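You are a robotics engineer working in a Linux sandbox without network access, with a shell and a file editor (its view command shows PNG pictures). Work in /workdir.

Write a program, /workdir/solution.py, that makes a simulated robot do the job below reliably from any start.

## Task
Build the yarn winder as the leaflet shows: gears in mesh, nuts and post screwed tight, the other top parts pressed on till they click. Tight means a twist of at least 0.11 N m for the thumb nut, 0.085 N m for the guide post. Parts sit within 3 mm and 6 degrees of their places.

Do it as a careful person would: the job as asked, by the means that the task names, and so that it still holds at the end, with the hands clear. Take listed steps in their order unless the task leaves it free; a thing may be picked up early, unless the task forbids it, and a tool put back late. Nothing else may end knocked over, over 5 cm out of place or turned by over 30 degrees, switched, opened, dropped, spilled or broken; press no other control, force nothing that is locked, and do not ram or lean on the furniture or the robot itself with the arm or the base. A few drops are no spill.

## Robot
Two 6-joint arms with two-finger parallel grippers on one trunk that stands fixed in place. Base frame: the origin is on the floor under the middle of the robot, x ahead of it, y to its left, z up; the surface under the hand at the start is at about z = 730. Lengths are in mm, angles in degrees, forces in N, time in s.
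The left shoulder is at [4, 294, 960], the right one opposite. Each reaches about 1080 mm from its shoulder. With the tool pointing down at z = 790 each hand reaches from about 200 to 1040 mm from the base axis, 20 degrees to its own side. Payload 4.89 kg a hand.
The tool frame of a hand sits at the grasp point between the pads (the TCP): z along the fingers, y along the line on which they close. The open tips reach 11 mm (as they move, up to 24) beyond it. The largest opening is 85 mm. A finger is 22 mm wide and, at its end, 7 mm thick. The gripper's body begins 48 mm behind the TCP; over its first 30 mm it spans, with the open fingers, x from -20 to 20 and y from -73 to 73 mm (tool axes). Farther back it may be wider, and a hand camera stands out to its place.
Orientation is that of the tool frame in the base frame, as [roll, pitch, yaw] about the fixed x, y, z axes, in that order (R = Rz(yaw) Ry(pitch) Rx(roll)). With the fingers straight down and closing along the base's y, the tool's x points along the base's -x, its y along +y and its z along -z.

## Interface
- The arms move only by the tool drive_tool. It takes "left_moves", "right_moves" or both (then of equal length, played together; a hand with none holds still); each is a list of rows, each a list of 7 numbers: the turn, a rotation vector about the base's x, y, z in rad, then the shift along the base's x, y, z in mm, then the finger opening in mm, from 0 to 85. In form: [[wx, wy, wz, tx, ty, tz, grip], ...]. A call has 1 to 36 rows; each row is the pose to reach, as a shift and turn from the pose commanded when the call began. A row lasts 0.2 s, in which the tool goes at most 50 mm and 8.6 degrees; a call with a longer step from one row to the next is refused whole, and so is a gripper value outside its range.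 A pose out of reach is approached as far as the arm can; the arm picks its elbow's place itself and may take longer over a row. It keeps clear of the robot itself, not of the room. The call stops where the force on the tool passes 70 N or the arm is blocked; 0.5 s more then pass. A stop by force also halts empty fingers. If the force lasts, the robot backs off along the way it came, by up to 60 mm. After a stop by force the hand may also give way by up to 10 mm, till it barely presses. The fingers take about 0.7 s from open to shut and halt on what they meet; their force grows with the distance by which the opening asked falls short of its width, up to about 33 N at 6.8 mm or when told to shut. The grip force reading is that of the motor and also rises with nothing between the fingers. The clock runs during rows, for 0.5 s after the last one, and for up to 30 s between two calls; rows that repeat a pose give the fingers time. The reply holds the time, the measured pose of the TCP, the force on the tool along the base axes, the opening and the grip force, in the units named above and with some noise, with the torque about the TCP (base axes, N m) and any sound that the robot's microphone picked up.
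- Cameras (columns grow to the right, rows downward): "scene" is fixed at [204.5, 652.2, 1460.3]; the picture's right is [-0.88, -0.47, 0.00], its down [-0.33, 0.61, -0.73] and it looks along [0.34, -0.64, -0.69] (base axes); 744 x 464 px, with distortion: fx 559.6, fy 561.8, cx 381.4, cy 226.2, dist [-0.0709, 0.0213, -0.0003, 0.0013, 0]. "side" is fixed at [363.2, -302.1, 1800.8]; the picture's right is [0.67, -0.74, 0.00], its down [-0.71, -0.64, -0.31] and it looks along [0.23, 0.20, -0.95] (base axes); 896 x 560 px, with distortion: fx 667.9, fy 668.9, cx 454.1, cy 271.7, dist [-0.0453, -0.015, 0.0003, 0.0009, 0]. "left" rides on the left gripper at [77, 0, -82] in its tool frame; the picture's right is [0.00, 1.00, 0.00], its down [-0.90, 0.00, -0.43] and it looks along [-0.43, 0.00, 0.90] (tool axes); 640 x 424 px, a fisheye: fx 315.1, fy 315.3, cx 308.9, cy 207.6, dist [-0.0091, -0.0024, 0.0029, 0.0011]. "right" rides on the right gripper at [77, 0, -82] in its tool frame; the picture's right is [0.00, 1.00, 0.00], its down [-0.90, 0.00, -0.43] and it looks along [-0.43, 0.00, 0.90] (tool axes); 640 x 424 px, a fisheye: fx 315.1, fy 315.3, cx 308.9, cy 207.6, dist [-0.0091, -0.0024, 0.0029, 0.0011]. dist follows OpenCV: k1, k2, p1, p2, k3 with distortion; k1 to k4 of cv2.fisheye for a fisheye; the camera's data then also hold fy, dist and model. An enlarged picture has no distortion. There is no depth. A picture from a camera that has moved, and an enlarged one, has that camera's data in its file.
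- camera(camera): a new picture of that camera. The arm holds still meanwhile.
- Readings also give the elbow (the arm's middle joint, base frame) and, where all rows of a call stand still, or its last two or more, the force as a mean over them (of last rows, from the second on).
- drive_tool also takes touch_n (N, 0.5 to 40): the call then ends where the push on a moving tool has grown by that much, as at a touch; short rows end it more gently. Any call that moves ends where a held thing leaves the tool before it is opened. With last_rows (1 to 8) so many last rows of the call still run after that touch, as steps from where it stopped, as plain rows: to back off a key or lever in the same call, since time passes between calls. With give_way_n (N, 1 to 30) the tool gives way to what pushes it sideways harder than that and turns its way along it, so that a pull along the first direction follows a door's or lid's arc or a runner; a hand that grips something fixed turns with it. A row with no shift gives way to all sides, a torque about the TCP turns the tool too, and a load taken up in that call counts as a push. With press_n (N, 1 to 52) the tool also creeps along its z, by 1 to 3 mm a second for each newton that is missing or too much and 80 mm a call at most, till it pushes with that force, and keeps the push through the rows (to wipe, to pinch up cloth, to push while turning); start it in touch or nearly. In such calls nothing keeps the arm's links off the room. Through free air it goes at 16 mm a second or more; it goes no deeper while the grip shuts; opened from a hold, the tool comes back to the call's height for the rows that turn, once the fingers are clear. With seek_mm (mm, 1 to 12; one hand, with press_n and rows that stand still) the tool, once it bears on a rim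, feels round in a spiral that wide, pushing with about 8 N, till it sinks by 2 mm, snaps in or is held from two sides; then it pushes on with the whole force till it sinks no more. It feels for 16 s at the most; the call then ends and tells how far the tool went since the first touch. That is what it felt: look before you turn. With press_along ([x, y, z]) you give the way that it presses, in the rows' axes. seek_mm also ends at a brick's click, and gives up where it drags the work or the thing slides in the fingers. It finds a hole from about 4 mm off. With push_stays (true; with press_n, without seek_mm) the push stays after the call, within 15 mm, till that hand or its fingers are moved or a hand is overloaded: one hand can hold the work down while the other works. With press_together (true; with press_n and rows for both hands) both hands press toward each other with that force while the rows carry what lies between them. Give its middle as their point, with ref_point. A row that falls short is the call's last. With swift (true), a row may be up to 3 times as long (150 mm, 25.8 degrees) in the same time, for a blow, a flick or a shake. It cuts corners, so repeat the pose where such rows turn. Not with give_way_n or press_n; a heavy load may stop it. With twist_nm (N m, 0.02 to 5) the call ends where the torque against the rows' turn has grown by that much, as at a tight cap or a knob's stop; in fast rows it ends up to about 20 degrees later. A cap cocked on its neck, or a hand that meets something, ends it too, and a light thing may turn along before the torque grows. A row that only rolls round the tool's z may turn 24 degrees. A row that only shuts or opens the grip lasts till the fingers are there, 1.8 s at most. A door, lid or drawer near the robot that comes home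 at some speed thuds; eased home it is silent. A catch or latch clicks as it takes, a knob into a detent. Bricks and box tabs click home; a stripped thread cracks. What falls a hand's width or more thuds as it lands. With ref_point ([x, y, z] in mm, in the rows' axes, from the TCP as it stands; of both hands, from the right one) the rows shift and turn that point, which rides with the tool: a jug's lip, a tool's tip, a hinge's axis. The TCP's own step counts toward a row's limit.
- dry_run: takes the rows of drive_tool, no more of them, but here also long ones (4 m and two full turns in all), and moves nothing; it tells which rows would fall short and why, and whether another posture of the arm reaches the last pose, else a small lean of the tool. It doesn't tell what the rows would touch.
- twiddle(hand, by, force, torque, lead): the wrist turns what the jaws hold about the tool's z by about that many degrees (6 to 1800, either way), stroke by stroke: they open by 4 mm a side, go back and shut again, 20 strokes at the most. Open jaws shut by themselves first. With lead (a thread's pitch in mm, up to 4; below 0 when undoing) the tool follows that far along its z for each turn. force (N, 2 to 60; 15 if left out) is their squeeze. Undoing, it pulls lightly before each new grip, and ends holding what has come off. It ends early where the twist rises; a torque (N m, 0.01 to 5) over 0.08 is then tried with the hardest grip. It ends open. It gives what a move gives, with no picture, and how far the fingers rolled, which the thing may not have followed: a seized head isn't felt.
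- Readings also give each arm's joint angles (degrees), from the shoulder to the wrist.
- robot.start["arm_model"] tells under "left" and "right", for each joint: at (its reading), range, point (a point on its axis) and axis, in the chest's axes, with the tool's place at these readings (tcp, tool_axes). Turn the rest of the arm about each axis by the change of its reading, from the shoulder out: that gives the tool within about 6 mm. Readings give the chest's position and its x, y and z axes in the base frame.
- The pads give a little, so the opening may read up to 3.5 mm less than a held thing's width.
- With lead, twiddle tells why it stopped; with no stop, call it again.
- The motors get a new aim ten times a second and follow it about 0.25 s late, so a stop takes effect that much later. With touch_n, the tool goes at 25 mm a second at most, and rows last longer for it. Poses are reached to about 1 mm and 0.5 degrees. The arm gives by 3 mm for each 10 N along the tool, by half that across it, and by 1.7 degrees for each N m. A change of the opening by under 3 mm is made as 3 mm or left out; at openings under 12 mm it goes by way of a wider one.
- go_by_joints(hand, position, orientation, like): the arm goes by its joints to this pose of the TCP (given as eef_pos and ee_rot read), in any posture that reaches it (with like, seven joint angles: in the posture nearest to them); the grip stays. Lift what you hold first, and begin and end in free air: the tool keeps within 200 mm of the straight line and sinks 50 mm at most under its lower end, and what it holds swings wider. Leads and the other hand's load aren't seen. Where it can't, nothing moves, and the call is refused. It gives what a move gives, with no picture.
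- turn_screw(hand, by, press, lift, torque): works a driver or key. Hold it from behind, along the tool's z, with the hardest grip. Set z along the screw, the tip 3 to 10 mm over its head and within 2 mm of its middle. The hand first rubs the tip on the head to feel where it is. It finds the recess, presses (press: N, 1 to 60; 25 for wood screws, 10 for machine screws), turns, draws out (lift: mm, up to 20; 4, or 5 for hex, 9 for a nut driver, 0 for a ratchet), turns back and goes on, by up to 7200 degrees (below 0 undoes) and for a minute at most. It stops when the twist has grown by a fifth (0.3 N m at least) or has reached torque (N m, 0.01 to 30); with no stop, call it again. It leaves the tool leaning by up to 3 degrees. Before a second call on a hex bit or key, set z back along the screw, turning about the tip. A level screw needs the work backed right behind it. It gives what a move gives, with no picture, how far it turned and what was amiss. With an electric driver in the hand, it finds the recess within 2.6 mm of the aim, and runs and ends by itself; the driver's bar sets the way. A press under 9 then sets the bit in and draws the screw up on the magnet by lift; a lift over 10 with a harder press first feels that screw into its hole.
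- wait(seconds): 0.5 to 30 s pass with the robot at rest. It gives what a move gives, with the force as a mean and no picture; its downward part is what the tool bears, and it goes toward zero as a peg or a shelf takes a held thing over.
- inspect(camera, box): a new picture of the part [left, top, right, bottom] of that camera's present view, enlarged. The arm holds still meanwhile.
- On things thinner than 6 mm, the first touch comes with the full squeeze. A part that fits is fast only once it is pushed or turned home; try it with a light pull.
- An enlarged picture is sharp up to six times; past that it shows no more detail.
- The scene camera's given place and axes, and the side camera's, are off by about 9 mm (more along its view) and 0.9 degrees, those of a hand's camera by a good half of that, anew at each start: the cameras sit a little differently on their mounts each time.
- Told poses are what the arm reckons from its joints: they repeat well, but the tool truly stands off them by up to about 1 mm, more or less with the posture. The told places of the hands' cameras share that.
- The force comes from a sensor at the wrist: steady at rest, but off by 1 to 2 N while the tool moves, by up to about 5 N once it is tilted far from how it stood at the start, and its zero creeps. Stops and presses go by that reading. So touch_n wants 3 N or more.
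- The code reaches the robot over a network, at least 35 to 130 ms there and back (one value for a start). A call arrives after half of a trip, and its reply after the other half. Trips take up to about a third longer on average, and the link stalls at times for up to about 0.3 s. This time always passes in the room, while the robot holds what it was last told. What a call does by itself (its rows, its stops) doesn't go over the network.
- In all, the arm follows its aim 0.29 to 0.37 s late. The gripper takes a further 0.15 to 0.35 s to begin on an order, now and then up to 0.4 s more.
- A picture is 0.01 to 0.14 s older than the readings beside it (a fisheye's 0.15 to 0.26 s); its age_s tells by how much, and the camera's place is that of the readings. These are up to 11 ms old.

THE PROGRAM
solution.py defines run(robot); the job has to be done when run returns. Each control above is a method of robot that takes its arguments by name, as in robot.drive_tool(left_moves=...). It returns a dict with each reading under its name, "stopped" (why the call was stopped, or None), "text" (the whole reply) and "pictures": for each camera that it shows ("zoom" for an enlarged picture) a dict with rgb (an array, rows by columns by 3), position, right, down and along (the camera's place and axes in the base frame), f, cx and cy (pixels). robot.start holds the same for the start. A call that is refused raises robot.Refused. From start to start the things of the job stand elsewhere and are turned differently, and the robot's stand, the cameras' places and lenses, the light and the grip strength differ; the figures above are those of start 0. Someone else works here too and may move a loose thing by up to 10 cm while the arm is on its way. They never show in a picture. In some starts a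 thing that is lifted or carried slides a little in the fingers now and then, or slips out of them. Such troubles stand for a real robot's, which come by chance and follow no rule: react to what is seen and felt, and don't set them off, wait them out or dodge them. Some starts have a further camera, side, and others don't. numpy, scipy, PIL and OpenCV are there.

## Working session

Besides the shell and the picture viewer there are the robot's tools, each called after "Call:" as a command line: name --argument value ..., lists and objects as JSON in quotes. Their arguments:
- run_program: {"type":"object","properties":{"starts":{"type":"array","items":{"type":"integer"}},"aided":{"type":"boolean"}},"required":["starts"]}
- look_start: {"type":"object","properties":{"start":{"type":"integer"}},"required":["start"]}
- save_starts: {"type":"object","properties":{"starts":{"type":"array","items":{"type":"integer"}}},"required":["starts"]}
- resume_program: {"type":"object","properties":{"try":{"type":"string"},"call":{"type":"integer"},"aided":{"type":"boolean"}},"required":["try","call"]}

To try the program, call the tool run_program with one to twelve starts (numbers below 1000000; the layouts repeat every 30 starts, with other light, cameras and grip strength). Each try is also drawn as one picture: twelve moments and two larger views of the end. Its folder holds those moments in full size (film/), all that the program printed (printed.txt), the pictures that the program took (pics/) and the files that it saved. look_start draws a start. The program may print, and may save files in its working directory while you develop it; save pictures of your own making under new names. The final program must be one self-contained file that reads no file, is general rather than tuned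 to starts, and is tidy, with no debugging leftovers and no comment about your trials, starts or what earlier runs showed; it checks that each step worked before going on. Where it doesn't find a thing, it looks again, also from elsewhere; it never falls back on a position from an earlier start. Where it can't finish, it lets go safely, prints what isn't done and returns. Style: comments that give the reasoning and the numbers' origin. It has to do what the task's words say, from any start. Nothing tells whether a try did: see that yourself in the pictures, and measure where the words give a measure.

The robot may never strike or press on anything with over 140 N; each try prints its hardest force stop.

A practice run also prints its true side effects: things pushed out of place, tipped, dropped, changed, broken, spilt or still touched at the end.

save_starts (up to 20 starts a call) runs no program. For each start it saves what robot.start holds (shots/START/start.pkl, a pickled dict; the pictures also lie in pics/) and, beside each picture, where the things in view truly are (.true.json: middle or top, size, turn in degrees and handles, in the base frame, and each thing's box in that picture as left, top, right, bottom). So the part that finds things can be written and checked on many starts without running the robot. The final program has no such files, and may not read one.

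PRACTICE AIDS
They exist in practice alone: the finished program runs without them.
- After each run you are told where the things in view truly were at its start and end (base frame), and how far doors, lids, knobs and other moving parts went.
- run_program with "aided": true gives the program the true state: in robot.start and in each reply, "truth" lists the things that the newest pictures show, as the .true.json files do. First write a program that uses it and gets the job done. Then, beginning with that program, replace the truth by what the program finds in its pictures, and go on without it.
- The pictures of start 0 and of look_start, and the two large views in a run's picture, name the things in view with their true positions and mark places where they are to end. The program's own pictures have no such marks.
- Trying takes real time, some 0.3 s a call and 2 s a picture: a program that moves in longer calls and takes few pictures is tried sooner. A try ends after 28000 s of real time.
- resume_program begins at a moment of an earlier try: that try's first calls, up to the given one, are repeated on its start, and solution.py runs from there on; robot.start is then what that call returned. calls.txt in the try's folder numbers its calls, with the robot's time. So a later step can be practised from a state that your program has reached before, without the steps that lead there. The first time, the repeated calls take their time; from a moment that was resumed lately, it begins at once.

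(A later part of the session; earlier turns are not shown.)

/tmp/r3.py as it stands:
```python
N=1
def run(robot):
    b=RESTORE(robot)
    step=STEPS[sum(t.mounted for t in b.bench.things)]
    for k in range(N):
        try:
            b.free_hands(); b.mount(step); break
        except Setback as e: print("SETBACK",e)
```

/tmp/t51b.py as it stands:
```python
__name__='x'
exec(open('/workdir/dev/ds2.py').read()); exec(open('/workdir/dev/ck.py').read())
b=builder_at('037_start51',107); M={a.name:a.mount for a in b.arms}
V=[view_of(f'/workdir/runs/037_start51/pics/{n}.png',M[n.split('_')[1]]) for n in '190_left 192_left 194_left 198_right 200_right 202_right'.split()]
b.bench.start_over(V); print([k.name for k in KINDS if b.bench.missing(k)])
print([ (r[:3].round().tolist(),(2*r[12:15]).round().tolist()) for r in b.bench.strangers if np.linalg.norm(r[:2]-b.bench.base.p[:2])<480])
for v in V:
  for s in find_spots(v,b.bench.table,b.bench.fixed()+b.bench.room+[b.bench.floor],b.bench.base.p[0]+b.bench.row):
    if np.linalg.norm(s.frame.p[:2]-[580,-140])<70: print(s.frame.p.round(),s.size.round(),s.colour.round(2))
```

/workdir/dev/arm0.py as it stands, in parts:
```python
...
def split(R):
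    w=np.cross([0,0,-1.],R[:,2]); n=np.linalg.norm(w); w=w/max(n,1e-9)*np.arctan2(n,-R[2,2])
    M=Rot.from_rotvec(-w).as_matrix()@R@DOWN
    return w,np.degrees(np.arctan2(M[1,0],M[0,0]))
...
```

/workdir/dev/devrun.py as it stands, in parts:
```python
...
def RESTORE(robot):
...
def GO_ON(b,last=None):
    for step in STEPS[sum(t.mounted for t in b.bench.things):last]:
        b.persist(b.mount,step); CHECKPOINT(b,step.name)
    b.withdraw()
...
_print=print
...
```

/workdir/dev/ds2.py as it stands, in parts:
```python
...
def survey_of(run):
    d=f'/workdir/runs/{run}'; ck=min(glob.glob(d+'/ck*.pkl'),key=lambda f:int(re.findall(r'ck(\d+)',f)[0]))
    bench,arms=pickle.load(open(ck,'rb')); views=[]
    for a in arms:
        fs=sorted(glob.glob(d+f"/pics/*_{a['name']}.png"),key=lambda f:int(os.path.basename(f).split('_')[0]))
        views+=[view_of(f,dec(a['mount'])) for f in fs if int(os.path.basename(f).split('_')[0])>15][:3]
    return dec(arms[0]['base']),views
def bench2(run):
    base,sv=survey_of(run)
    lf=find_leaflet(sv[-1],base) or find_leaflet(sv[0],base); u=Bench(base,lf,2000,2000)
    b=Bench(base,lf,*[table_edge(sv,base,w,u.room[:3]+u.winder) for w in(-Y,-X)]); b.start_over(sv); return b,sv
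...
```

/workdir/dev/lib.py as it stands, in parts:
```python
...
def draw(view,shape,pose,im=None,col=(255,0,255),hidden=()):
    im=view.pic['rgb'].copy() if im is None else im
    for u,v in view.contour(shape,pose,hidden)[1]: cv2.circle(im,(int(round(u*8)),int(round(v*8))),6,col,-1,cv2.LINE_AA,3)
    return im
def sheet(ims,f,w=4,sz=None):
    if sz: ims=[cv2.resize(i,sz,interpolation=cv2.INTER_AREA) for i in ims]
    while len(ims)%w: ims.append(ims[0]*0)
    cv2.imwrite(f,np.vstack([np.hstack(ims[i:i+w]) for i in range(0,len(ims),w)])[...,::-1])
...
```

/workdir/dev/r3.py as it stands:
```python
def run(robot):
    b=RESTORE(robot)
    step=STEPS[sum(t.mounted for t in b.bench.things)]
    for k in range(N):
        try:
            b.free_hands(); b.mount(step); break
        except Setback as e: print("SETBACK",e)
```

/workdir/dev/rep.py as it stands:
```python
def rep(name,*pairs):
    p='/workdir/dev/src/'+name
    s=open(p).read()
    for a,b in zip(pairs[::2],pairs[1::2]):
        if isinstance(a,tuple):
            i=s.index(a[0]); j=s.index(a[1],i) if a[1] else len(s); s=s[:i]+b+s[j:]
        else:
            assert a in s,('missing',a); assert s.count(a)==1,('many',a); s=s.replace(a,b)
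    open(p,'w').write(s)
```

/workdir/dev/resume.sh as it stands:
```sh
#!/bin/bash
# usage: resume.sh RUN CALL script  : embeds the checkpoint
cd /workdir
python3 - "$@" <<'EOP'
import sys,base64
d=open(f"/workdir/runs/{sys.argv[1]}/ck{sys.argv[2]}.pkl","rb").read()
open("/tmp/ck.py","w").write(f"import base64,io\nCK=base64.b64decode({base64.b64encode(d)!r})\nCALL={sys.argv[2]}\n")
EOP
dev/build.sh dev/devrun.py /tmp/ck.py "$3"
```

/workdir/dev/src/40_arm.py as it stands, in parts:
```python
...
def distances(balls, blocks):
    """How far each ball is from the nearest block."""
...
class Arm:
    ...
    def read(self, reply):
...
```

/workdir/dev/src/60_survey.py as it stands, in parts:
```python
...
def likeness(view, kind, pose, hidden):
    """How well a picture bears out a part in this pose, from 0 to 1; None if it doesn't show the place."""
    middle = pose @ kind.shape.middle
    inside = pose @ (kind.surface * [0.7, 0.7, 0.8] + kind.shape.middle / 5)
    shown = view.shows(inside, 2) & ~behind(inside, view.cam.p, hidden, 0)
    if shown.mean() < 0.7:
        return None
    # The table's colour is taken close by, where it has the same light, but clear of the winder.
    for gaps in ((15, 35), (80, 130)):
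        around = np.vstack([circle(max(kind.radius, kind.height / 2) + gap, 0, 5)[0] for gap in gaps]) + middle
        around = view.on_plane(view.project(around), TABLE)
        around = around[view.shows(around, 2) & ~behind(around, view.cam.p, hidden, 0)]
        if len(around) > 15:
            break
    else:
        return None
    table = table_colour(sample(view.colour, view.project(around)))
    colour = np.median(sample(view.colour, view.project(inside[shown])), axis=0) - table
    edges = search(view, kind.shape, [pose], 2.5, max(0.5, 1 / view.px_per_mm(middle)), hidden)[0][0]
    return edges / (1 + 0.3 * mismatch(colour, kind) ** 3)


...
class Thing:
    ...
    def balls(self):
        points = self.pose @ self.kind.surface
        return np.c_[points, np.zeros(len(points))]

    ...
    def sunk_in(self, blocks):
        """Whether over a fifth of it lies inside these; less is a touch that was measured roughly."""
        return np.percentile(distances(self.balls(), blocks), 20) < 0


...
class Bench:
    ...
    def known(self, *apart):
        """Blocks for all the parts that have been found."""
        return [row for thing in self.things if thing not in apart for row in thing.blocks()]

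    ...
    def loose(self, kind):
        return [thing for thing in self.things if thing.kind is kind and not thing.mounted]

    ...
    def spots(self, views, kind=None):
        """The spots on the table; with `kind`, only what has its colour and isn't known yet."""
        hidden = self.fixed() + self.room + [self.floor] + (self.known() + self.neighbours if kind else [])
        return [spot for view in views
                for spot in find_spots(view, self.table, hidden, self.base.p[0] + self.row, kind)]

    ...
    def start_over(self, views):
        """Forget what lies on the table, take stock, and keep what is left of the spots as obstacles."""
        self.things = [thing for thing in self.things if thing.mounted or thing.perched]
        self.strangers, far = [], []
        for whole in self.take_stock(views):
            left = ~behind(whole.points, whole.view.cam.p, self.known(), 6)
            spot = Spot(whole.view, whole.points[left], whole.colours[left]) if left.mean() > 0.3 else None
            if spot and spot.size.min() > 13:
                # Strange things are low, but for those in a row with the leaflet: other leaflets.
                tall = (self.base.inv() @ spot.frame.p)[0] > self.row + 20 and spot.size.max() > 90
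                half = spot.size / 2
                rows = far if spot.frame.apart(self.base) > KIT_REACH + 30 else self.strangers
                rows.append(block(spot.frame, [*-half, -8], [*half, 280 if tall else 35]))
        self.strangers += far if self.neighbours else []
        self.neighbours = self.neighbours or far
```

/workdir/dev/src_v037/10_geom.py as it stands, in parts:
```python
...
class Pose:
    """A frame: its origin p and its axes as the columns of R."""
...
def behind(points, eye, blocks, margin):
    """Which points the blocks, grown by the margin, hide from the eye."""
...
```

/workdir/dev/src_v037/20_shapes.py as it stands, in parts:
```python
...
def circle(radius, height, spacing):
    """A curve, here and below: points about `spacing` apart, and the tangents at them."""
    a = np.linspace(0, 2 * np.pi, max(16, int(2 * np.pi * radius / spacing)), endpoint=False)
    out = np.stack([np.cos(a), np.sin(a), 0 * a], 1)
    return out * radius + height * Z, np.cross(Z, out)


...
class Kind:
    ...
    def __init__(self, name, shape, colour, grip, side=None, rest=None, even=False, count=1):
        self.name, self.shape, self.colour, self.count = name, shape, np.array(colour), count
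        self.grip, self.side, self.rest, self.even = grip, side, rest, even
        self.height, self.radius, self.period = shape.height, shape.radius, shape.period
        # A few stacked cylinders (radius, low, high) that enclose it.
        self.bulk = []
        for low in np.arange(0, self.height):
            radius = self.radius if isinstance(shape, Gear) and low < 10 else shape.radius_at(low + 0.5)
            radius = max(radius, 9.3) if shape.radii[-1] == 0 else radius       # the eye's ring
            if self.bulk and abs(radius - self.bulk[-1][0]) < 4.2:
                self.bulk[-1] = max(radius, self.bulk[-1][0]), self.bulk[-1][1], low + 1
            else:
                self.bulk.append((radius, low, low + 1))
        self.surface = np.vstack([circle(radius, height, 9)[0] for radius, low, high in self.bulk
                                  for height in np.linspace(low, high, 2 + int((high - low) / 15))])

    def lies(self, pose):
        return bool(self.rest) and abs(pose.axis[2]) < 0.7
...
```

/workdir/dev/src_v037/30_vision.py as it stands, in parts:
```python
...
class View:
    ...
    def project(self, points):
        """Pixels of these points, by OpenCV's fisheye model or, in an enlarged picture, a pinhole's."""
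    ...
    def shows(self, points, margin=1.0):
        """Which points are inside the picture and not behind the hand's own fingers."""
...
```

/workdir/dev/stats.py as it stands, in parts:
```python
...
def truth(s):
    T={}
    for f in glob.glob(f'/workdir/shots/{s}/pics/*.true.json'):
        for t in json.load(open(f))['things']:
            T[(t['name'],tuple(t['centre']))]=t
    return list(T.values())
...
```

```bash
cd /workdir && cat > /tmp/a.py <<'EOF'
__name__='x'
exec(open('/workdir/dev/ds2.py').read())
print=_print if '_print' in globals() else print
for run in ['028_start36','028_start37','035_start62']:
    base,_=survey_of(run); s=int(run.split('start')[1])
    T=truth(s if os.path.exists(f'/workdir/shots/{s}') else s%30)
    print(run,[(t['name'],(np.array(t['centre'])-base.p)[:2].round().astype(int).tolist()) for t in T])
EOF
python3 /tmp/a.py; grep -n "strangers" -B3 -A12 dev/src_v037/60_survey.py | sed -n 1,120p
```

```text
028_start36 [('gear spacer', [81, -130]), ('gear spacer', [95, -14]), ('gear spacer', [-15, -419]), ('large gear', [-191, -206]), ('middle gear', [183, -322]), ('small gear', [-86, -61]), ('thumb nut', [-77, 37]), ('thumb nut', [17, 372]), ('thumb nut', [-203, 411]), ('crank handle', [-189, -98]), ('yarn platter', [88, 218]), ('winding cone', [106, 89]), ('tension spool', [147, -240]), ('guide post', [231, 383]), ('guide eye', [-190, 303])]
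028_start37 [('gear spacer', [-50, -172]), ('gear spacer', [-93, -35]), ('gear spacer', [-71, -328]), ('large gear', [116, -73]), ('middle gear', [-198, -333]), ('small gear', [123, -247]), ('thumb nut', [70, 352]), ('thumb nut', [-246, 204]), ('thumb nut', [-129, 147]), ('crank handle', [-222, -182]), ('yarn platter', [62, 264]), ('winding cone', [-196, 383]), ('tension spool', [250, -271]), ('guide post', [-154, 256]), ('guide eye', [148, 130])]
035_start62 [('gear spacer', [-48, -319]), ('gear spacer', [-76, -35]), ('gear spacer', [-169, -394]), ('large gear', [-14, -210]), ('middle gear', [268, -395]), ('small gear', [145, -211]), ('thumb nut', [90, -43]), ('thumb nut', [-86, 28]), ('thumb nut', [160, 133]), ('crank handle', [295, -252]), ('yarn platter', [76, 253]), ('winding cone', [-140, 165]), ('tension spool', [98, -355]), ('guide post', [-65, 287]), ('guide eye', [162, 361])]
328-
329-    def __init__(self, base, leaflet, right, near):
330-        self.base, self.table = base, base.p[2] - BASE_THICK
331:        self.things, self.strangers = [], []
332:        self.neighbours = []        # strangers that lay beyond the kit's reach from the first
333-        self.winder = [block(base, [*BASE_LOW, -BASE_THICK], [*BASE_HIGH, 0])]
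334-        self.pins = [column(base @ Pose(tip * [1, 1, 0]), 4, 0, tip[2])
335-                     for name, tip in PINS.items() if name != "crank pin"]
336-        # The leaflet's stand is loose, so it gets 6 mm more all round for the error of its fit.
337-        wide = BOARD_WIDE / 2 + 6
338-        self.row = (base.inv() @ leaflet.p)[0]
339-        rear = self.row + FOOT_DEEP + 10
340-        self.room = [block(leaflet @ BOARD, [-6, -wide, -6], [40, wide, BOARD_LONG + 6]),
341-                     block(leaflet, [0, -wide, 0], [FOOT_DEEP + 6, wide, 8]),
342-                     block(leaflet, [130, -wide, 0], [FOOT_DEEP + 6, wide, 230]),
343-                     # Beyond the table's right edge and behind the leaflet there may be walls.
344-                     block(base, [-2000, -2000, -800], [2000, -right, 2000]),
--
353-
354-    def obstacles(self, *apart):
355-        loose = [row for thing in self.things if thing not in apart for row in thing.blocks()]
356:        return self.winder + self.pins + loose + self.room + self.strangers
357-
358-    def loose(self, kind):
359-        return [thing for thing in self.things if thing.kind is kind and not thing.mounted]
360-
361-    def missing(self, kind):
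362-        return kind.count - sum(thing.kind is kind for thing in self.things)
363-
364-    def take_stock(self, views):
365-        """Match the spots in these views with the parts that are still missing; gives the spots."""
366-        wanted = {kind: self.missing(kind) for kind in KINDS}
367-        hidden, ranked = self.fixed() + self.room, []
368-        spots = [spot for view in views
--
377-                ranked.append((score - far / 300, Thing(kind, pose)))
378-        # Large parts come first among equals, as a detail of one can look like a small part.
379-        for score, thing in sorted(ranked, key=lambda item: -item[0] * item[1].kind.height ** 0.1):
380:            taken = [row for other in self.things for row in other.blocks()] + self.strangers
381-            if score > 0.15 and wanted[thing.kind] and clearance(thing.balls(), taken) > 0 \
382-                    and all(clearance(other.balls(), thing.blocks()) > 0 for other in self.things):
383-                self.things.append(thing)
384-                wanted[thing.kind] -= 1
385-        return spots
386-
387-    def revise(self, views):
388-        """Strike the loose parts that these views show to be gone, and take stock anew."""
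389-        for thing in [thing for thing in self.things if not thing.mounted and not thing.perched]:
390-            score = borne_out(views, thing.kind, thing.pose, self.fixed() + self.room)
391-            if score is not None and score < 0.15:
392-                print("struck", thing.kind.name, round(score, 2), TRUTH(thing.kind, thing.pose))  # dev
--
396-    def start_over(self, views):
397-        """Forget what lies on the table, take stock, and keep the spots that are left as obstacles."""
398-        self.things = [thing for thing in self.things if thing.mounted or thing.perched]
399:        self.strangers = list(self.neighbours)
400-        spots = self.take_stock(views)
401-        known = [row for thing in self.things for row in thing.blocks()]
402-        for spot in spots:
403-            if spot.size.min() > 13 and not behind(spot.frame.p[None], spot.view.cam.p, known, 6)[0]:
404-                # Strange things are low, but for those in a row with the leaflet: other leaflets.
405-                tall = (self.base.inv() @ spot.frame.p)[0] > self.row + 20 and spot.size.max() > 90
406-                half = spot.size / 2
407:                self.strangers.append(block(spot.frame, [*-half, -8], [*half, 280 if tall else 35]))
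408:        self.neighbours = self.neighbours or [row for row in self.strangers
409-                                              if np.linalg.norm(row[:3] - self.base.p) > KIT_REACH + 30]
410-
411-
```

```bash
cd /workdir && cat > /tmp/e.py <<'EOF'
exec(open('/workdir/dev/rep.py').read())
rep('20_shapes.py','''                                  for height in np.linspace(low, high, 2 + int((high - low) / 15))])
''','''                                  for height in np.linspace(low, high, 2 + int((high - low) / 15))])
        self.core = shape.middle + (self.surface - shape.middle) * [0.7, 0.7, 0.8]      # points well inside
''')
rep('60_survey.py','''    inside = pose @ (kind.surface * [0.7, 0.7, 0.8] + kind.shape.middle / 5)
''','''    inside = pose @ kind.core
''','''        """Whether over a fifth of it lies inside these; less is a touch that was measured roughly."""
        return np.percentile(distances(self.balls(), blocks), 20) < 0
''','''        """Whether a tenth of its core lies inside these; less is a touch that was measured roughly."""
        core = self.pose @ self.kind.core
        return np.percentile(distances(np.c_[core, np.zeros(len(core))], blocks), 10) < 0
''')
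EOF
python3 /tmp/e.py; python3 /tmp/t51b.py | grep -v "^\[ "; time python3 dev/ds2.py '028_*' '035_*' '037_*' '036_*' > /tmp/ds2.out 2>&1; grep -a "^0" /tmp/ds2.out | cut -c1-220; grep -a " True " /tmp/ds2.out
```

```text
   took thumb nut False 0.59 [859. 214. 736.] 
   took thumb nut False 0.56 [902.  -9. 736.] 
   took thumb nut False 0.55 [918. -88. 736.] 
   took platter False 0.52 [633. 239. 737.] 
   took crank handle False 0.4 [ 788. -274.  740.] 
   took guide post False 0.38 [958. 230. 739.] 
   took winding cone False 0.36 [638.  56. 752.] 
   took guide eye False 0.36 [818. 143. 738.] 
   took small gear False 0.34 [ 608. -120.  754.] 
   took tension spool False 0.35 [ 810. -204.  741.] 
   took middle gear False 0.32 [ 706. -324.  740.] 
   took large gear True 0.3 [ 552. -165.  740.] 
[]
[]
028_start33 [] [] 0 []
028_start34 [] [] 0 []
028_start36 [] [] 0 []
028_start37 [] [] 0 []
028_start38 [] [('guide eye', 10)] 0 []
028_start43 [] [] 0 []
028_start44 [] [('small gear', 9)] 0 []
028_start46 [] [] 0 []
028_start47 [] [] 0 []
028_start48 [] [] 0 []
028_start71 [] [] 0 []
028_start78 [] [] 0 []
035_start60 [] [('guide eye', 13)] 0 []
035_start61 [] [] 0 []
035_start62 [] [] 0 []
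035_start63 [] [] 0 []
035_start64 [] [] 0 []
035_start65 [] [('platter', 12)] 0 []
035_start66 [] [('guide eye', 11)] 0 []
035_start67 [] [] 0 []
035_start68 [] [] 0 []
035_start69 [] [] 0 []
035_start70 [] [] 0 []
035_start72 [] [] 0 []
037_start20 [] [] 0 []
037_start50 [] [] 0 []
037_start51 [] [] 0 []
037_start52 [] [] 0 []
037_start53 [] [] 0 []
037_start54 [] [] 0 []
037_start55 [] [] 0 []
037_start56 [] [] 0 []
037_start57 [] [] 1 [([-102, -60], [17, 30])]
037_start58 [] [] 0 []
037_start59 [] [] 0 []
037_start80 [] [] 0 []
real	4m23.133s
user	7m33.781s
sys	1m5.300s
```

```bash
cd /workdir && cat > /tmp/a.py <<'EOF'
__name__='x'
exec(open('/workdir/dev/ds2.py').read())
run='037_start57'; b,sv=bench2(run); s=57
T=truth(s%30)
print([(t['name'],(np.array(t['centre'])-b.base.p)[:2].round().astype(int).tolist(),t['tilt'],t['yaw']) for t in T])
print([(t.kind.name,(t.middle-b.base.p)[:2].round().tolist(),t.lying) for t in b.things])
ims=[]
for v in sv:
    p=b.base@[-102,-60,-15]
    if v.shows(p[None])[0]:
        im=v.pic['rgb'].copy()
        for t in b.things:
            if np.linalg.norm(t.middle-p)<90: im=draw(v,t.kind.shape,t.pose,im)
        u=v.project(p).astype(int); h=60; im=np.pad(im,((h,h),(h,h),(0,0))); ims.append(cv2.resize(im[u[1]:u[1]+2*h,u[0]:u[0]+2*h],(360,360),interpolation=cv2.INTER_CUBIC))
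sheet(ims,'/tmp/o.png',3)
EOF
python3 /tmp/a.py | grep -v took; tail -5 /tmp/ds2.out
```

```text
[]
[('thumb nut', [-89.0, 167.0], np.False_), ('thumb nut', [76.0, 50.0], np.False_), ('thumb nut', [84.0, 146.0], np.False_), ('platter', [0.0, 354.0], False), ('spacer', [-110.0, 96.0], np.False_), ('crank handle', [-81.0, -153.0], np.True_), ('spacer', [-82.0, -350.0], np.False_), ('guide post', [-16.0, 258.0], np.True_), ('spacer', [188.0, -368.0], np.False_), ('tension spool', [-113.0, -82.0], np.True_), ('guide eye', [-235.0, 145.0], np.True_), ('middle gear', [89.0, -438.0], False), ('small gear', [130.0, -243.0], np.False_), ('large gear', [-231.0, -254.0], False), ('winding cone', [180.0, 460.0], np.True_)]
    for r in p.imap(judge,runs): print(*r)
             ~~~~~~^^^^^^^^^^^^
    raise value
ValueError: min() iterable argument is empty
```

View /tmp/o.png

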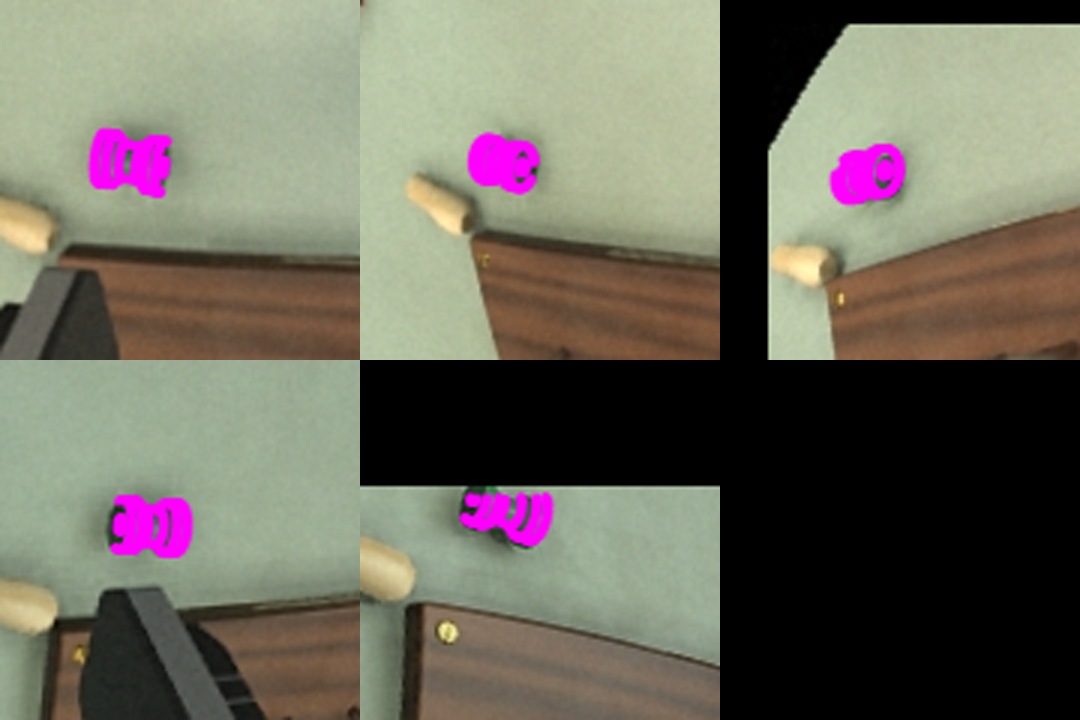

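```bash
cd /workdir && cat > /tmp/a.py <<'EOF'
__name__='x'
exec(open('/workdir/dev/ds2.py').read())
run='037_start57'; b,sv=bench2(run); s=57
ims=[]
for whole in b.spots(sv):
    if np.linalg.norm((whole.frame.p-b.base.p)[:2]-[-108,-70])<40:
        left = ~behind(whole.points, whole.view.cam.p, b.known(), 6)
        _print(sv.index(whole.view),whole.size.round(),whole.colour.round(2),left.mean().round(2),np.median(whole.colours[left],axis=0).round(2) if left.any() else None)
        v=whole.view; im=v.pic['rgb'].copy(); p=b.base@[-102,-60,-15]
        for u,l in zip(v.project(whole.points),left): cv2.circle(im,tuple(u.astype(int)),0,(255,0,0) if l else (0,0,255),-1)
        u=v.project(p).astype(int); h=60; im=np.pad(im,((h,h),(h,h),(0,0))); ims.append(cv2.resize(im[u[1]:u[1]+2*h,u[0]:u[0]+2*h],(360,360),interpolation=cv2.INTER_CUBIC))
sheet(ims,'/tmp/o.png',3)
EOF
sed -i 's/_print(/print(/' /tmp/a.py; python3 /tmp/a.py | grep -v took
```

```text
0 [42. 31.] [-0.42 -0.32 -0.2 ] 0.0 None
1 [58. 32.] [-0.5  -0.32 -0.2 ] 0.1 [-0.3  -0.06 -0.03]
2 [28. 28.] [-0.75 -0.31 -0.19] 0.31 [-0.36 -0.08 -0.04]
3 [44. 28.] [-0.51 -0.34 -0.22] 0.0 None
4 [48. 28.] [-0.56 -0.33 -0.22] 0.01 [-0.05 -0.01  0.  ]
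5 [36.  9.] [-0.43 -0.05 -0.06] 0.04 [-0.21 -0.01 -0.02]
```

View /tmp/o.png

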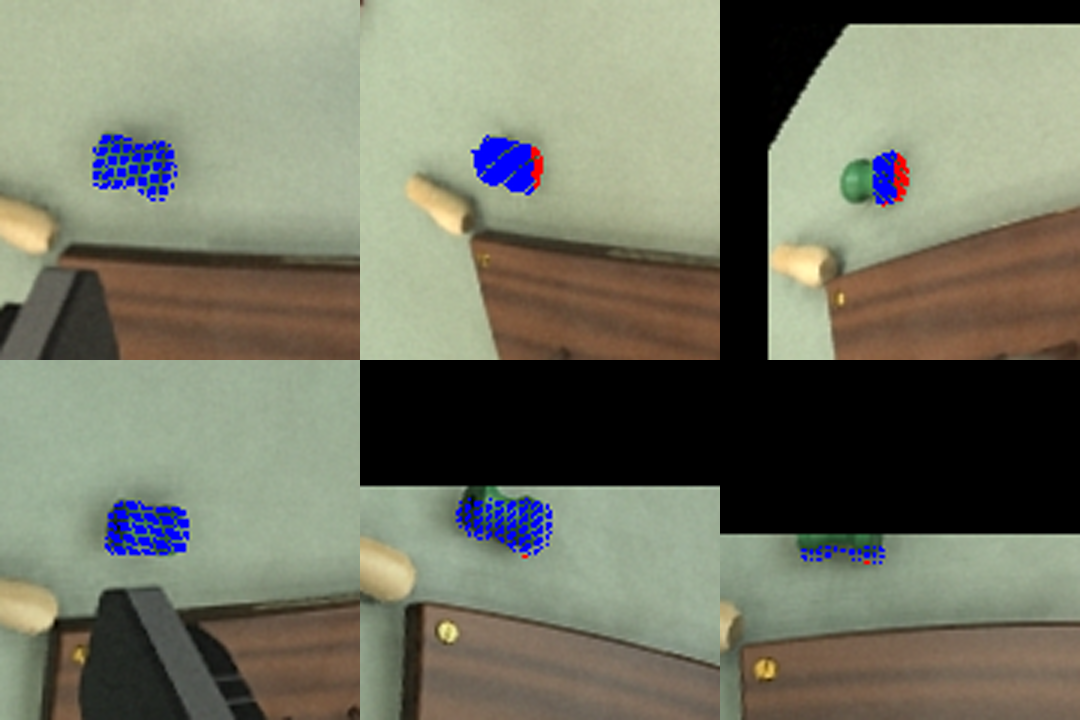

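```bash
cd /workdir && cat > /tmp/e.py <<'EOF'
exec(open('/workdir/dev/rep.py').read())
rep('60_survey.py','''            left = ~behind(whole.points, whole.view.cam.p, self.known(), 6)
''','''            left = ~behind(whole.points, whole.view.cam.p, self.known(), 10)        # 10 mm of blur and shadow
''')
EOF
python3 /tmp/e.py; (timeout 560 python3 dev/fake.py "range(0,10)" "[0]" > /tmp/f1.out 2>&1 &) ; timeout 560 python3 dev/fake.py "range(10,20)" "[0]" > /tmp/f2.out 2>&1; sleep 5; cat /tmp/f1.out /tmp/f2.out | cut -c1-300
```

```text
0 0 calls 343 shifts 3 cpu 15 []
1 0 calls 359 shifts 4 cpu 16 []
2 0 calls 349 shifts 3 cpu 13 []
3 0 calls 365 shifts 4 cpu 14 []
4 0 calls 341 shifts 3 cpu 13 []
5 0 calls 349 shifts 3 cpu 15 []
6 0 calls 335 shifts 2 cpu 13 []
7 0 calls 323 shifts 1 cpu 12 []
8 0 calls 345 shifts 3 cpu 18 []
9 0 calls 336 shifts 2 cpu 13 []
10 0 calls 349 shifts 3 cpu 14 []
11 0 calls 347 shifts 3 cpu 16 []
12 0 calls 346 shifts 3 cpu 15 []
13 0 calls 362 shifts 4 cpu 15 []
14 0 calls 323 shifts 1 cpu 13 []
15 0 calls 334 shifts 2 cpu 14 []
16 0 calls 334 shifts 2 cpu 13 []
17 0 calls 355 shifts 3 cpu 15 []
18 0 calls 321 shifts 1 cpu 13 []
19 0 calls 320 shifts 1 cpu 12 []
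```

```bash
cd /workdir && grep -n "SETBACK\|looked for\|checkpoint\|perched\|locate middle" runs/037_start58/log.txt | head -60; ls runs/037_start58/*.pkl | grep -v dbg | head -40
```

```text
4:== checkpoint survey call 47 cpu 17
15:== checkpoint put call 59 cpu 18
17:== checkpoint spacer on the right axle call 62 cpu 18
38:== checkpoint put call 88 cpu 21
40:== checkpoint spacer on the middle axle call 91 cpu 21
61:== checkpoint put call 118 cpu 24
63:== checkpoint spacer on the tall axle call 121 cpu 24
75:== checkpoint put call 136 cpu 26
77:== checkpoint small gear on the tall axle call 139 cpu 26
78:locate middle gear right [ 868.7 -291.4  740.1] 0.68 T:[ 0.3 -0.6  0.9] tilt 0/0 yaw -92.0/8
80:locate middle gear right [ 869.1 -291.4  740.1] 0.67 T:[-0.1 -0.6  0.9] tilt 0/0 yaw -92.0/-12
86:SETBACK the hand was stopped on its way: stopped in row 10 (right hand): the held thing left the tool; the commanded pose is now the measured one
87:SETBACK the middle gear slipped from the fingers
88:perched middle gear 18 8 0.1 [114.9 -63.7  46.4] T:[ 59.4  -4.  -42.8] tilt 26/51 yaw -82.0/4
90:looked for middle gear ['middle gear'] []
91:perched middle gear 19 8 0.11 [119.8 -61.9  41.4] T:[ 55.5  -4.5 -37.4] tilt 26/47 yaw -82.0/11
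92:looked for middle gear ['middle gear'] []
93:SETBACK no middle gear is to be seen
94:perched middle gear 20 8 0.03 [110.9 -92.9 116. ] T:[  63.3   25.2 -112.5] tilt 26/55 yaw -82.0/8
95:looked for middle gear ['middle gear'] []
96:SETBACK no middle gear is to be seen
97:perched middle gear 21 8 0.09 [109.2 -63.1  53.4] T:[ 66.1  -3.2 -49.5] tilt 26/34 yaw -82.0/-11
98:looked for middle gear ['middle gear'] []
99:SETBACK no middle gear is to be seen
100:perched middle gear 22 8 0.07 [125.3 -59.9  33.2] T:[ 50.   -6.4 -29.3] tilt 26/39 yaw -82.0/11
101:looked for middle gear ['crank handle'] [[798.0, -113.0, 740.0]]
102:locate middle gear right [ 801.5 -109.9  740.1] 0.21 T:[-6.5 -3.1 12.9] tilt 26/0 yaw -82.0/7
104:locate middle gear right [ 802.3 -112.8  740.1] 0.16 T:[-7.3 -0.2 12.9] tilt 26/0 yaw -82.0/-10
105:SETBACK the middle gear isn't where it was
106:looked for middle gear [] [[801.0, -96.0, 740.0]]
107:locate middle gear right [ 797.8 -111.4  740.1] 0.36 T:[-2.8 -1.6 12.9] tilt 26/0 yaw -82.0/5
109:locate middle gear right [ 802.6 -110.1  740.1] 0.21 T:[-7.6 -2.9 12.9] tilt 26/0 yaw -82.0/-10
110:SETBACK the middle gear isn't where it was
111:looked for middle gear ['crank handle'] [[788.0, -128.0, 740.0]]
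112:locate middle gear right [ 792.6 -114.4  740.1] 0.21 T:[ 2.4  1.4 12.9] tilt 26/0 yaw -82.0/-3
113:SETBACK the middle gear isn't where it was
114:looked for middle gear ['crank handle'] [[792.0, -113.0, 740.0]]
115:locate middle gear right [ 799.5 -112.2  740.1] 0.29 T:[-4.5 -0.8 12.9] tilt 26/0 yaw -82.0/4
116:SETBACK the middle gear isn't where it was
117:looked for middle gear ['crank handle'] [[796.0, -113.0, 740.0]]
118:locate middle gear right [ 800.2 -109.3  740.1] 0.32 T:[-5.2 -3.7 12.9] tilt 26/0 yaw -82.0/-10
120:locate middle gear right [ 802.6 -111.5  740.1] 0.16 T:[-7.6 -1.5 12.9] tilt 26/0 yaw -82.0/-7
121:SETBACK the middle gear isn't where it was
122:looked for middle gear ['crank handle'] [[795.0, -113.0, 740.0]]
123:locate middle gear right [ 799.3 -110.1  740.1] 0.33 T:[-4.3 -2.9 12.9] tilt 26/0 yaw -82.0/7
125:locate middle gear right [ 802.5 -111.4  740.1] 0.17 T:[-7.5 -1.6 12.9] tilt 26/0 yaw -82.0/-5
126:SETBACK the middle gear isn't where it was
127:looked for middle gear ['crank handle'] [[792.0, -114.0, 740.0]]
128:locate middle gear right [ 793.3 -113.6  740.1] 0.18 T:[ 1.7  0.6 12.9] tilt 26/0 yaw -82.0/-4
129:SETBACK the middle gear isn't where it was
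runs/037_start58/ck118.pkl
runs/037_start58/ck121.pkl
runs/037_start58/ck136.pkl
runs/037_start58/ck139.pkl
runs/037_start58/ck47.pkl
runs/037_start58/ck59.pkl
runs/037_start58/ck62.pkl
runs/037_start58/ck88.pkl
runs/037_start58/ck91.pkl
runs/037_start58/perch018.pkl
runs/037_start58/perch019.pkl
runs/037_start58/perch020.pkl
runs/037_start58/perch021.pkl
runs/037_start58/perch022.pkl
```

```bash
cd /workdir && sed -n 78,90p runs/037_start58/log.txt; sed -n 139,156p runs/037_start58/calls.txt | cut -c1-200; echo; grep -n "SETBACK\|looked for\|checkpoint\|perched" runs/037_start51/log.txt | head -14;  sed -n 107,130p runs/037_start51/calls.txt | cut -c1-160
```

```text
locate middle gear right [ 868.7 -291.4  740.1] 0.68 T:[ 0.3 -0.6  0.9] tilt 0/0 yaw -92.0/8
plan mount right (30, 0, 0, False, False) 40 [620. -32. 759.]
locate middle gear right [ 869.1 -291.4  740.1] 0.67 T:[-0.1 -0.6  0.9] tilt 0/0 yaw -92.0/-12
grip 26.0 26 31.7 [0.3 0.  0.5] [0.2, 0.0, 0.2]
   same 0.64 slid 0.65 [ 0.4  0.1 -0. ] 0.0
   same 0.64 slid 0.31 [-2.7  0.2  6.1] 0.1
hold middle gear 0.64 [ 0.39  0.1  -0.02] [-0.   0.   0.1] 26.0 T:[ 0.6 -0.4  1.4] tilt 0/0 yaw -92.0/-12 dbg 17
   [ 151 stopped stopped in row 10 (right hand): the held thing left the tool; the commanded pose is now the measured one [379.9, 400.0, 1080.6] [687.7, -102.1, 872.9] ]
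SETBACK the hand was stopped on its way: stopped in row 10 (right hand): the held thing left the tool; the commanded pose is now the measured one
SETBACK the middle gear slipped from the fingers
perched middle gear 18 8 0.1 [114.9 -63.7  46.4] T:[ 59.4  -4.  -42.8] tilt 26/51 yaw -82.0/4
struck crank handle 0.07 T:[23.7 13.3  0.5] tilt 90/86 yaw 22.0/120
looked for middle gear ['middle gear'] []
139 217.5 s inspect
140 220.7 s drive_tool
141 222.6 s drive_tool
142 222.7 s inspect
143 224.8 s drive_tool
144 225.9 s drive_tool
145 226.0 s inspect
146 227.2 s drive_tool
147 229.3 s drive_tool
148 231.0 s drive_tool
149 232.1 s drive_tool
150 232.2 s inspect
151 235.4 s drive_tool
152 236.5 s drive_tool
153 237.6 s drive_tool
154 239.5 s drive_tool
155 242.7 s drive_tool
156 245.4 s drive_tool

4:== checkpoint survey call 47 cpu 17
15:== checkpoint put call 59 cpu 18
17:== checkpoint spacer on the right axle call 62 cpu 18
28:== checkpoint put call 74 cpu 19
30:== checkpoint spacer on the middle axle call 77 cpu 19
51:== checkpoint put call 104 cpu 22
53:== checkpoint spacer on the tall axle call 107 cpu 22
74:SETBACK the hand was stopped on its way: stopped in row 11 (right hand): the held thing left the tool; the commanded pose is now the measured one
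75:SETBACK the small gear slipped from the fingers
76:perched small gear 15 8 0.09 [-108.5  -45.3   96.1] T:[-54.5 -26.3 -90.9] tilt 0/105 yaw 154.0/-24
77:looked for small gear ['large gear'] [[605.0, -122.0, 754.0]]
79:SETBACK the small gear can't be taken where it lies
80:looked for small gear ['large gear'] [[606.0, -118.0, 754.0]]
82:SETBACK the small gear can't be taken where it lies
107 177.4 s inspect
108 181.7 s drive_tool
109 183.4 s drive_tool
110 183.5 s inspect
111 186.6 s drive_tool
112 189.1 s drive_tool
113 189.2 s inspect
114 190.8 s drive_tool
115 193.0 s drive_tool
116 194.5 s drive_tool
117 195.6 s drive_tool
118 195.7 s inspect
119 199.1 s drive_tool
120 199.2 s inspect
121 200.5 s drive_tool
122 202.6 s drive_tool
123 204.1 s drive_tool
124 205.4 s drive_tool
125 207.0 s drive_tool
126 208.7 s drive_tool
127 208.8 s inspect
128 211.4 s drive_tool
129 212.9 s drive_tool
130 213.1 s inspect
```

```bash
cd /workdir && cat > dev/r_lost.py <<'EOF'
def run(robot):
    b=RESTORE(robot)
    th=b.bench.loose(LOSTKIND)[0]; b.bench.things.remove(th)
    a=b.arms[LOSTARM]; th.pose=Pose(a.tool.p-30*Z); b.lost.append(th)
    GO_ON(b,LAST)
EOF
echo "LOSTKIND=MIDDLE; LOSTARM=1; LAST=None" > /tmp/p.py; cat /tmp/p.py dev/r_lost.py > /tmp/r3.py; dev/resume.sh 037_start58 139 /tmp/r3.py; ls runs | tail -3
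```

```text
037_start58
037_start59
037_start80
```

Call:
resume_program --try "037_start58" --call 152 --aided true

```text
start 58: the program ran to its end; ended at 1623 s after 453 calls; force stops 0; side effects: none; picture: runs/038_start58/film.png
truly, at the start (base frame, mm): gear spacer middle [701.0, -334.0, 735.0], turned -179.0 degrees; gear spacer middle [515.0, -427.0, 735.0], turned -123.0 degrees; gear spacer middle [763.0, -414.0, 735.0], turned -65.0 degrees; large gear middle [454.0, -135.0, 745.0], turned 137.0 degrees; middle gear middle [869.0, -292.0, 741.0], turned -92.0 degrees; small gear middle [442.0, -330.0, 755.0], turned -64.0 degrees; thumb nut middle [746.0, 77.0, 736.0], turned 108.0 degrees; thumb nut middle [480.0, 296.0, 736.0], turned -106.0 degrees; thumb nut middle [865.0, 253.0, 736.0], turned -115.0 degrees; crank handle middle [747.0, -144.0, 741.0], turned -66.0 degrees; yarn platter middle [469.0, 72.0, 738.0], turned 12.0 degrees; winding cone middle [759.0, 255.0, 752.0], turned 80.0 degrees; tension spool middle [739.0, -38.0, 741.0], turned -75.0 degrees; guide post middle [663.0, 322.0, 740.0], turned -153.0 degrees; guide eye middle [717.0, 136.0, 738.0], turned 70.0 degrees; yarn winder leaflet middle [916.0, -5.0, 863.0], turned -90.0 degrees
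truly, at the end (base frame, mm): gear spacer middle [620.0, -105.0, 755.0], turned -164.0 degrees; gear spacer middle [620.0, -32.0, 755.0], turned -64.0 degrees; gear spacer middle [620.0, 13.0, 755.0], turned -49.0 degrees; large gear middle [620.0, -105.0, 775.0], turned -91.0 degrees; middle gear middle [620.0, -32.0, 771.0], turned -22.0 degrees; small gear middle [620.0, 14.0, 785.0], turned -29.0 degrees; thumb nut middle [620.0, -32.0, 789.0], turned 63.0 degrees; thumb nut middle [620.0, -105.0, 789.0], turned -133.0 degrees; thumb nut middle [620.0, 13.0, 824.0], turned 134.0 degrees; crank handle middle [619.0, -136.0, 797.0], turned 180.0 degrees; yarn platter middle [620.0, 14.0, 808.0], turned 12.0 degrees; winding cone middle [620.0, 14.0, 850.0], turned -16.0 degrees; tension spool middle [655.0, 102.0, 765.0], turned 0.0 degrees; guide post middle [590.0, 102.0, 791.0], turned 4.0 degrees; guide eye middle [590.0, 102.0, 838.0], turned 89.0 degrees; braiding bobbin middle [555.0, 467.0, 748.0], turned -90.0 degrees
SETBACK the middle gear isn't where it was
```

```bash
cd /workdir && cut -c1-200 runs/038_start58/log.txt | grep -v "same " | head -70
```

```text
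struck crank handle 0.08 T:[23.7 13.3  0.5] tilt 90/86 yaw 22.0/120
perched middle gear 1 8 0.13 [ 741.3 -107.   795.7] T:[ 53.7  -6.  -42.7] tilt 26/35 yaw -82.0/1
   took crank handle False 0.32 [ 773. -128.  740.] T:[-0.4 -2.3  0.5] tilt 90/86 yaw 22.0/120
   took middle gear False 0.18 [ 802. -112.  740.] T:[-7.1 -0.8 12.5] tilt 26/0 yaw -82.0/7
looked for middle gear [] [[802.0, -112.0, 740.0]] 14
locate middle gear right [ 799.7 -109.5  740.1] 0.31 T:[-4.7 -3.5 12.9] tilt 26/0 yaw -82.0/-11
plan mount left (15, 0, 0, False, False) 40 [620. -32. 759.]
locate middle gear left [ 802.2 -111.1  740.5] 0.19 T:[-7.2 -1.9 12.5] tilt 26/0 yaw -82.0/-10
SETBACK the middle gear isn't where it was
perched middle gear 3 4 0.39 [ 795.1 -112.6  751.5] T:[-0.1 -0.4  1.5] tilt 26/26 yaw -82.0/59
looked for middle gear [] [[795.0, -113.0, 753.0]] 14
plan shift right (15, -26, 0, False, False) 40 [ 497. -286.  729.]
grip 25.7 26 31.3 [ 0.1  0.1 -0.3] [0.4, -0.4, 2.7]
hold middle gear 0.55 [1.04 0.19 0.07] [ 0.1 -0.1  0.2] 25.7 T:[ 0.7 -0.3 -0.5] tilt 26/26 yaw -83.0/59 dbg 4
hold middle gear 0.58 [-0.04  0.09  0.08] [0.1 0.2 0.3] 25.7 T:[ 1.5 -0.1 -0.2] tilt 1/1 yaw -84.0/56 dbg 5
set down [ 0.8 -0.1  1. ] True [0.6, 1.0, -0.6]
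locate middle gear right [ 498.2 -285.8  740.1] 0.71 T:[ 0.8 -0.2  0.9] tilt 0/0 yaw -84.0/-4
plan mount right (15, 0, 0, False, False) 40 [620. -32. 759.]
locate middle gear right [ 498.2 -286.2  740.1] 0.65 T:[0.8 0.2 0.9] tilt 0/0 yaw -84.0/-4
grip 25.7 26 31.8 [-0.3  0.1 -0.8] [0.5, 0.2, 0.0]
hold middle gear 0.66 [0.35 0.14 0.01] [-0.   0.3  0.1] 25.7 T:[ 0.4 -0.   0.9] tilt 0/0 yaw -84.0/56 dbg 6
hold middle gear 0.59 [-0.02  0.08 -0.05] [-0.  -0.2  0. ] 25.7 T:[0.2 0.8 0.5] tilt 1/1 yaw -20.0/120 dbg 7
put on middle gear on the middle axle right [-0.55 -0.05  0.28] stopped in row 13 (right hand): the force on the tool changed by as much as was asked; the commanded pose now lies on the row's line, as
== checkpoint put call 208 cpu 43
seen middle gear on the middle axle [-0.13 -0.11 -0.05] -0.2 0.41 T:[-0.   0.2  1. ] tilt 0/0 yaw -20.0/120
== checkpoint middle gear on the middle axle call 211 cpu 43
locate large gear right [ 453.8 -134.7  740.2] 0.61 T:[ 0.2 -0.3  0.8] tilt 0/0 yaw 137.0/137
plan mount right (180, 0, 0, False, False) 42 [ 620. -105.  759.]
locate large gear right [ 454.  -134.2  740.1] 0.6 T:[ 0.  -0.8  0.9] tilt 0/0 yaw 137.0/137
grip 26.4 28 29.7 [-0.3  0.3  0.5] [0.5, -0.2, 0.4]
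hold large gear 0.56 [ 0.34  0.08 -0.15] [-0.  -0.1 -0. ] 26.4 T:[ 0.4 -1.1  1. ] tilt 0/0 yaw 137.0/137 dbg 9
hold large gear 0.61 [-0.01  0.04 -0.02] [ 0.  -0.1  0. ] 26.4 T:[0.3 0.3 0.7] tilt 0/0 yaw -90.0/-90 dbg 10
put on large gear on the right axle right [-0.96  0.15 23.23] stopped in row 8 (right hand): the force on the tool changed by as much as was asked; the commanded pose now lies on the row's line, as fa
put on large gear on the right axle right [0.38 0.68 0.03] stopped in row 2 (right hand): it sank and bears again, or is held from two sides; the commanded pose is now the measured one [0.2, -0.8, 0.6
== checkpoint put call 228 cpu 46
seen large gear on the right axle [ 0.04  0.09 -0.74] 0.1 0.33 T:[0.2 0.1 1.7] tilt 0/0 yaw -90.0/-90
== checkpoint large gear on the right axle call 231 cpu 47
locate thumb nut left [746.3  78.5 736. ] 0.71 T:[-0.3 -1.5  0. ] tilt 0/0 yaw 108.0/0
plan mount left (345, 0, 0, False, False) 38 [620. -32. 783.]
locate thumb nut left [745.8  78.3 735.9] 0.62 T:[ 0.2 -1.3  0.1] tilt 0/0 yaw 108.0/0
grip 23.9 24 32.9 [ 0.1  0.4 -0.2] [0.2, -0.2, -0.1]
hold thumb nut 0.72 [0.52 0.22 0.11] [-0.   0.1 -0. ] 23.9 T:[ 0.7 -1.2  0.5] tilt 0/0 yaw 108.0/-0 dbg 12
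hold thumb nut 0.77 [-0.24  0.22  0.19] [ 0.  -0.2 -0. ] 23.9 T:[ 0.1 -1.4  0.5] tilt 0/0 yaw 63.0/-45 dbg 13
put on thumb nut on the middle axle left [-0.06  0.21  5.26] stopped in row 6 (left hand): the force on the tool changed by as much as was asked; the commanded pose now lies on the row's line, as far 
== checkpoint put call 246 cpu 49
twiddle [0.63 0.31 2.77] 1020.0 None [-0.8 -0.4  0. ]
twiddle [1.09 1.19 1.53] 900.0 None [-0.8 -0.2  0. ]
twiddle [ 0.8   0.54 -0.2 ] 226.0 the twist at the wrist rose to the torque asked for [ 0.3  0.1 -0. ]
twiddle [-0.45  0.26  0.8 ] 20.0 the twist at the wrist rose to the torque asked for [-0.1  0.1  0. ]
seen thumb nut on the middle axle [ 0.01  0.15 -1.11] 0.0 0.71 T:[-0.4 -0.6  0.8] tilt 0/0 yaw 63.0/-45
== checkpoint thumb nut on the middle axle call 256 cpu 49
locate thumb nut left [479.7 296.3 736. ] 0.76 T:[ 0.3 -0.3  0. ] tilt 0/0 yaw -106.0/0
plan mount left (330, 0, 0, False, False) 38 [ 621. -104.  783.]
locate thumb nut left [479.5 296.5 735.9] 0.6 T:[ 0.5 -0.5  0.1] tilt 0/0 yaw -106.0/0
grip 22.9 24 28.8 [-0.5  0.2 -0.2] [0.8, 0.2, 0.2]
hold thumb nut 0.71 [1.38 0.25 0.06] [-0.   0.2  0. ] 22.9 T:[ 0.6 -1.6  0.2] tilt 0/0 yaw -104.0/-0 dbg 15
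hold thumb nut 0.72 [-0.02  0.25  0.03] [-0.   0.2  0. ] 22.9 T:[ 0.1 -1.3  0.5] tilt 1/0 yaw -134.0/-30 dbg 16
put on thumb nut on the right axle left [-0.37  0.38  9.68] stopped in row 5 (left hand): the force on the tool changed by as much as was asked; the commanded pose now lies on the row's line, as far a
put on thumb nut on the right axle left [-0.34  0.65  5.27] stopped in row 2 (left hand): it sank and bears again, or is held from two sides; the commanded pose is now the measured one [0.6, -0.3, 0.9
== checkpoint put call 272 cpu 51
twiddle [1.14 0.53 2.71] 1020.0 None [-1.4 -0.9  0. ]
twiddle [ 0.98 -0.16  0.85] 900.0 None [-0.8 -0.6  0. ]
twiddle [0.4  0.51 0.2 ] 240.0 the twist at the wrist rose to the torque asked for [ 0.2  0.  -0. ]
twiddle [-0.05  0.08  0.1 ] 1.0 the twist at the wrist rose to the torque asked for [ 0.2  0.  -0. ]
seen thumb nut on the right axle [-0.02  0.14 -1.49] -0.0 0.6 T:[-0.7 -0.7  1.2] tilt 0/0 yaw -133.0/-30
== checkpoint thumb nut on the right axle call 282 cpu 52
locate platter left [469.1  72.9 737.6] 0.65 T:[-0.1 -0.9  0.4] tilt 0/0 yaw 12.0/0
plan mount left (330, 0, 0, False, False) 50 [620.  14. 799.]
locate platter left [469.5  72.7 737.6] 0.5 T:[-0.5 -0.7  0.4] tilt 0/0 yaw 12.0/0
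grip 35.3 35.8 31.3 [-0.8 -0.7  0.4] [-0.5, 0.1, 0.3]
```

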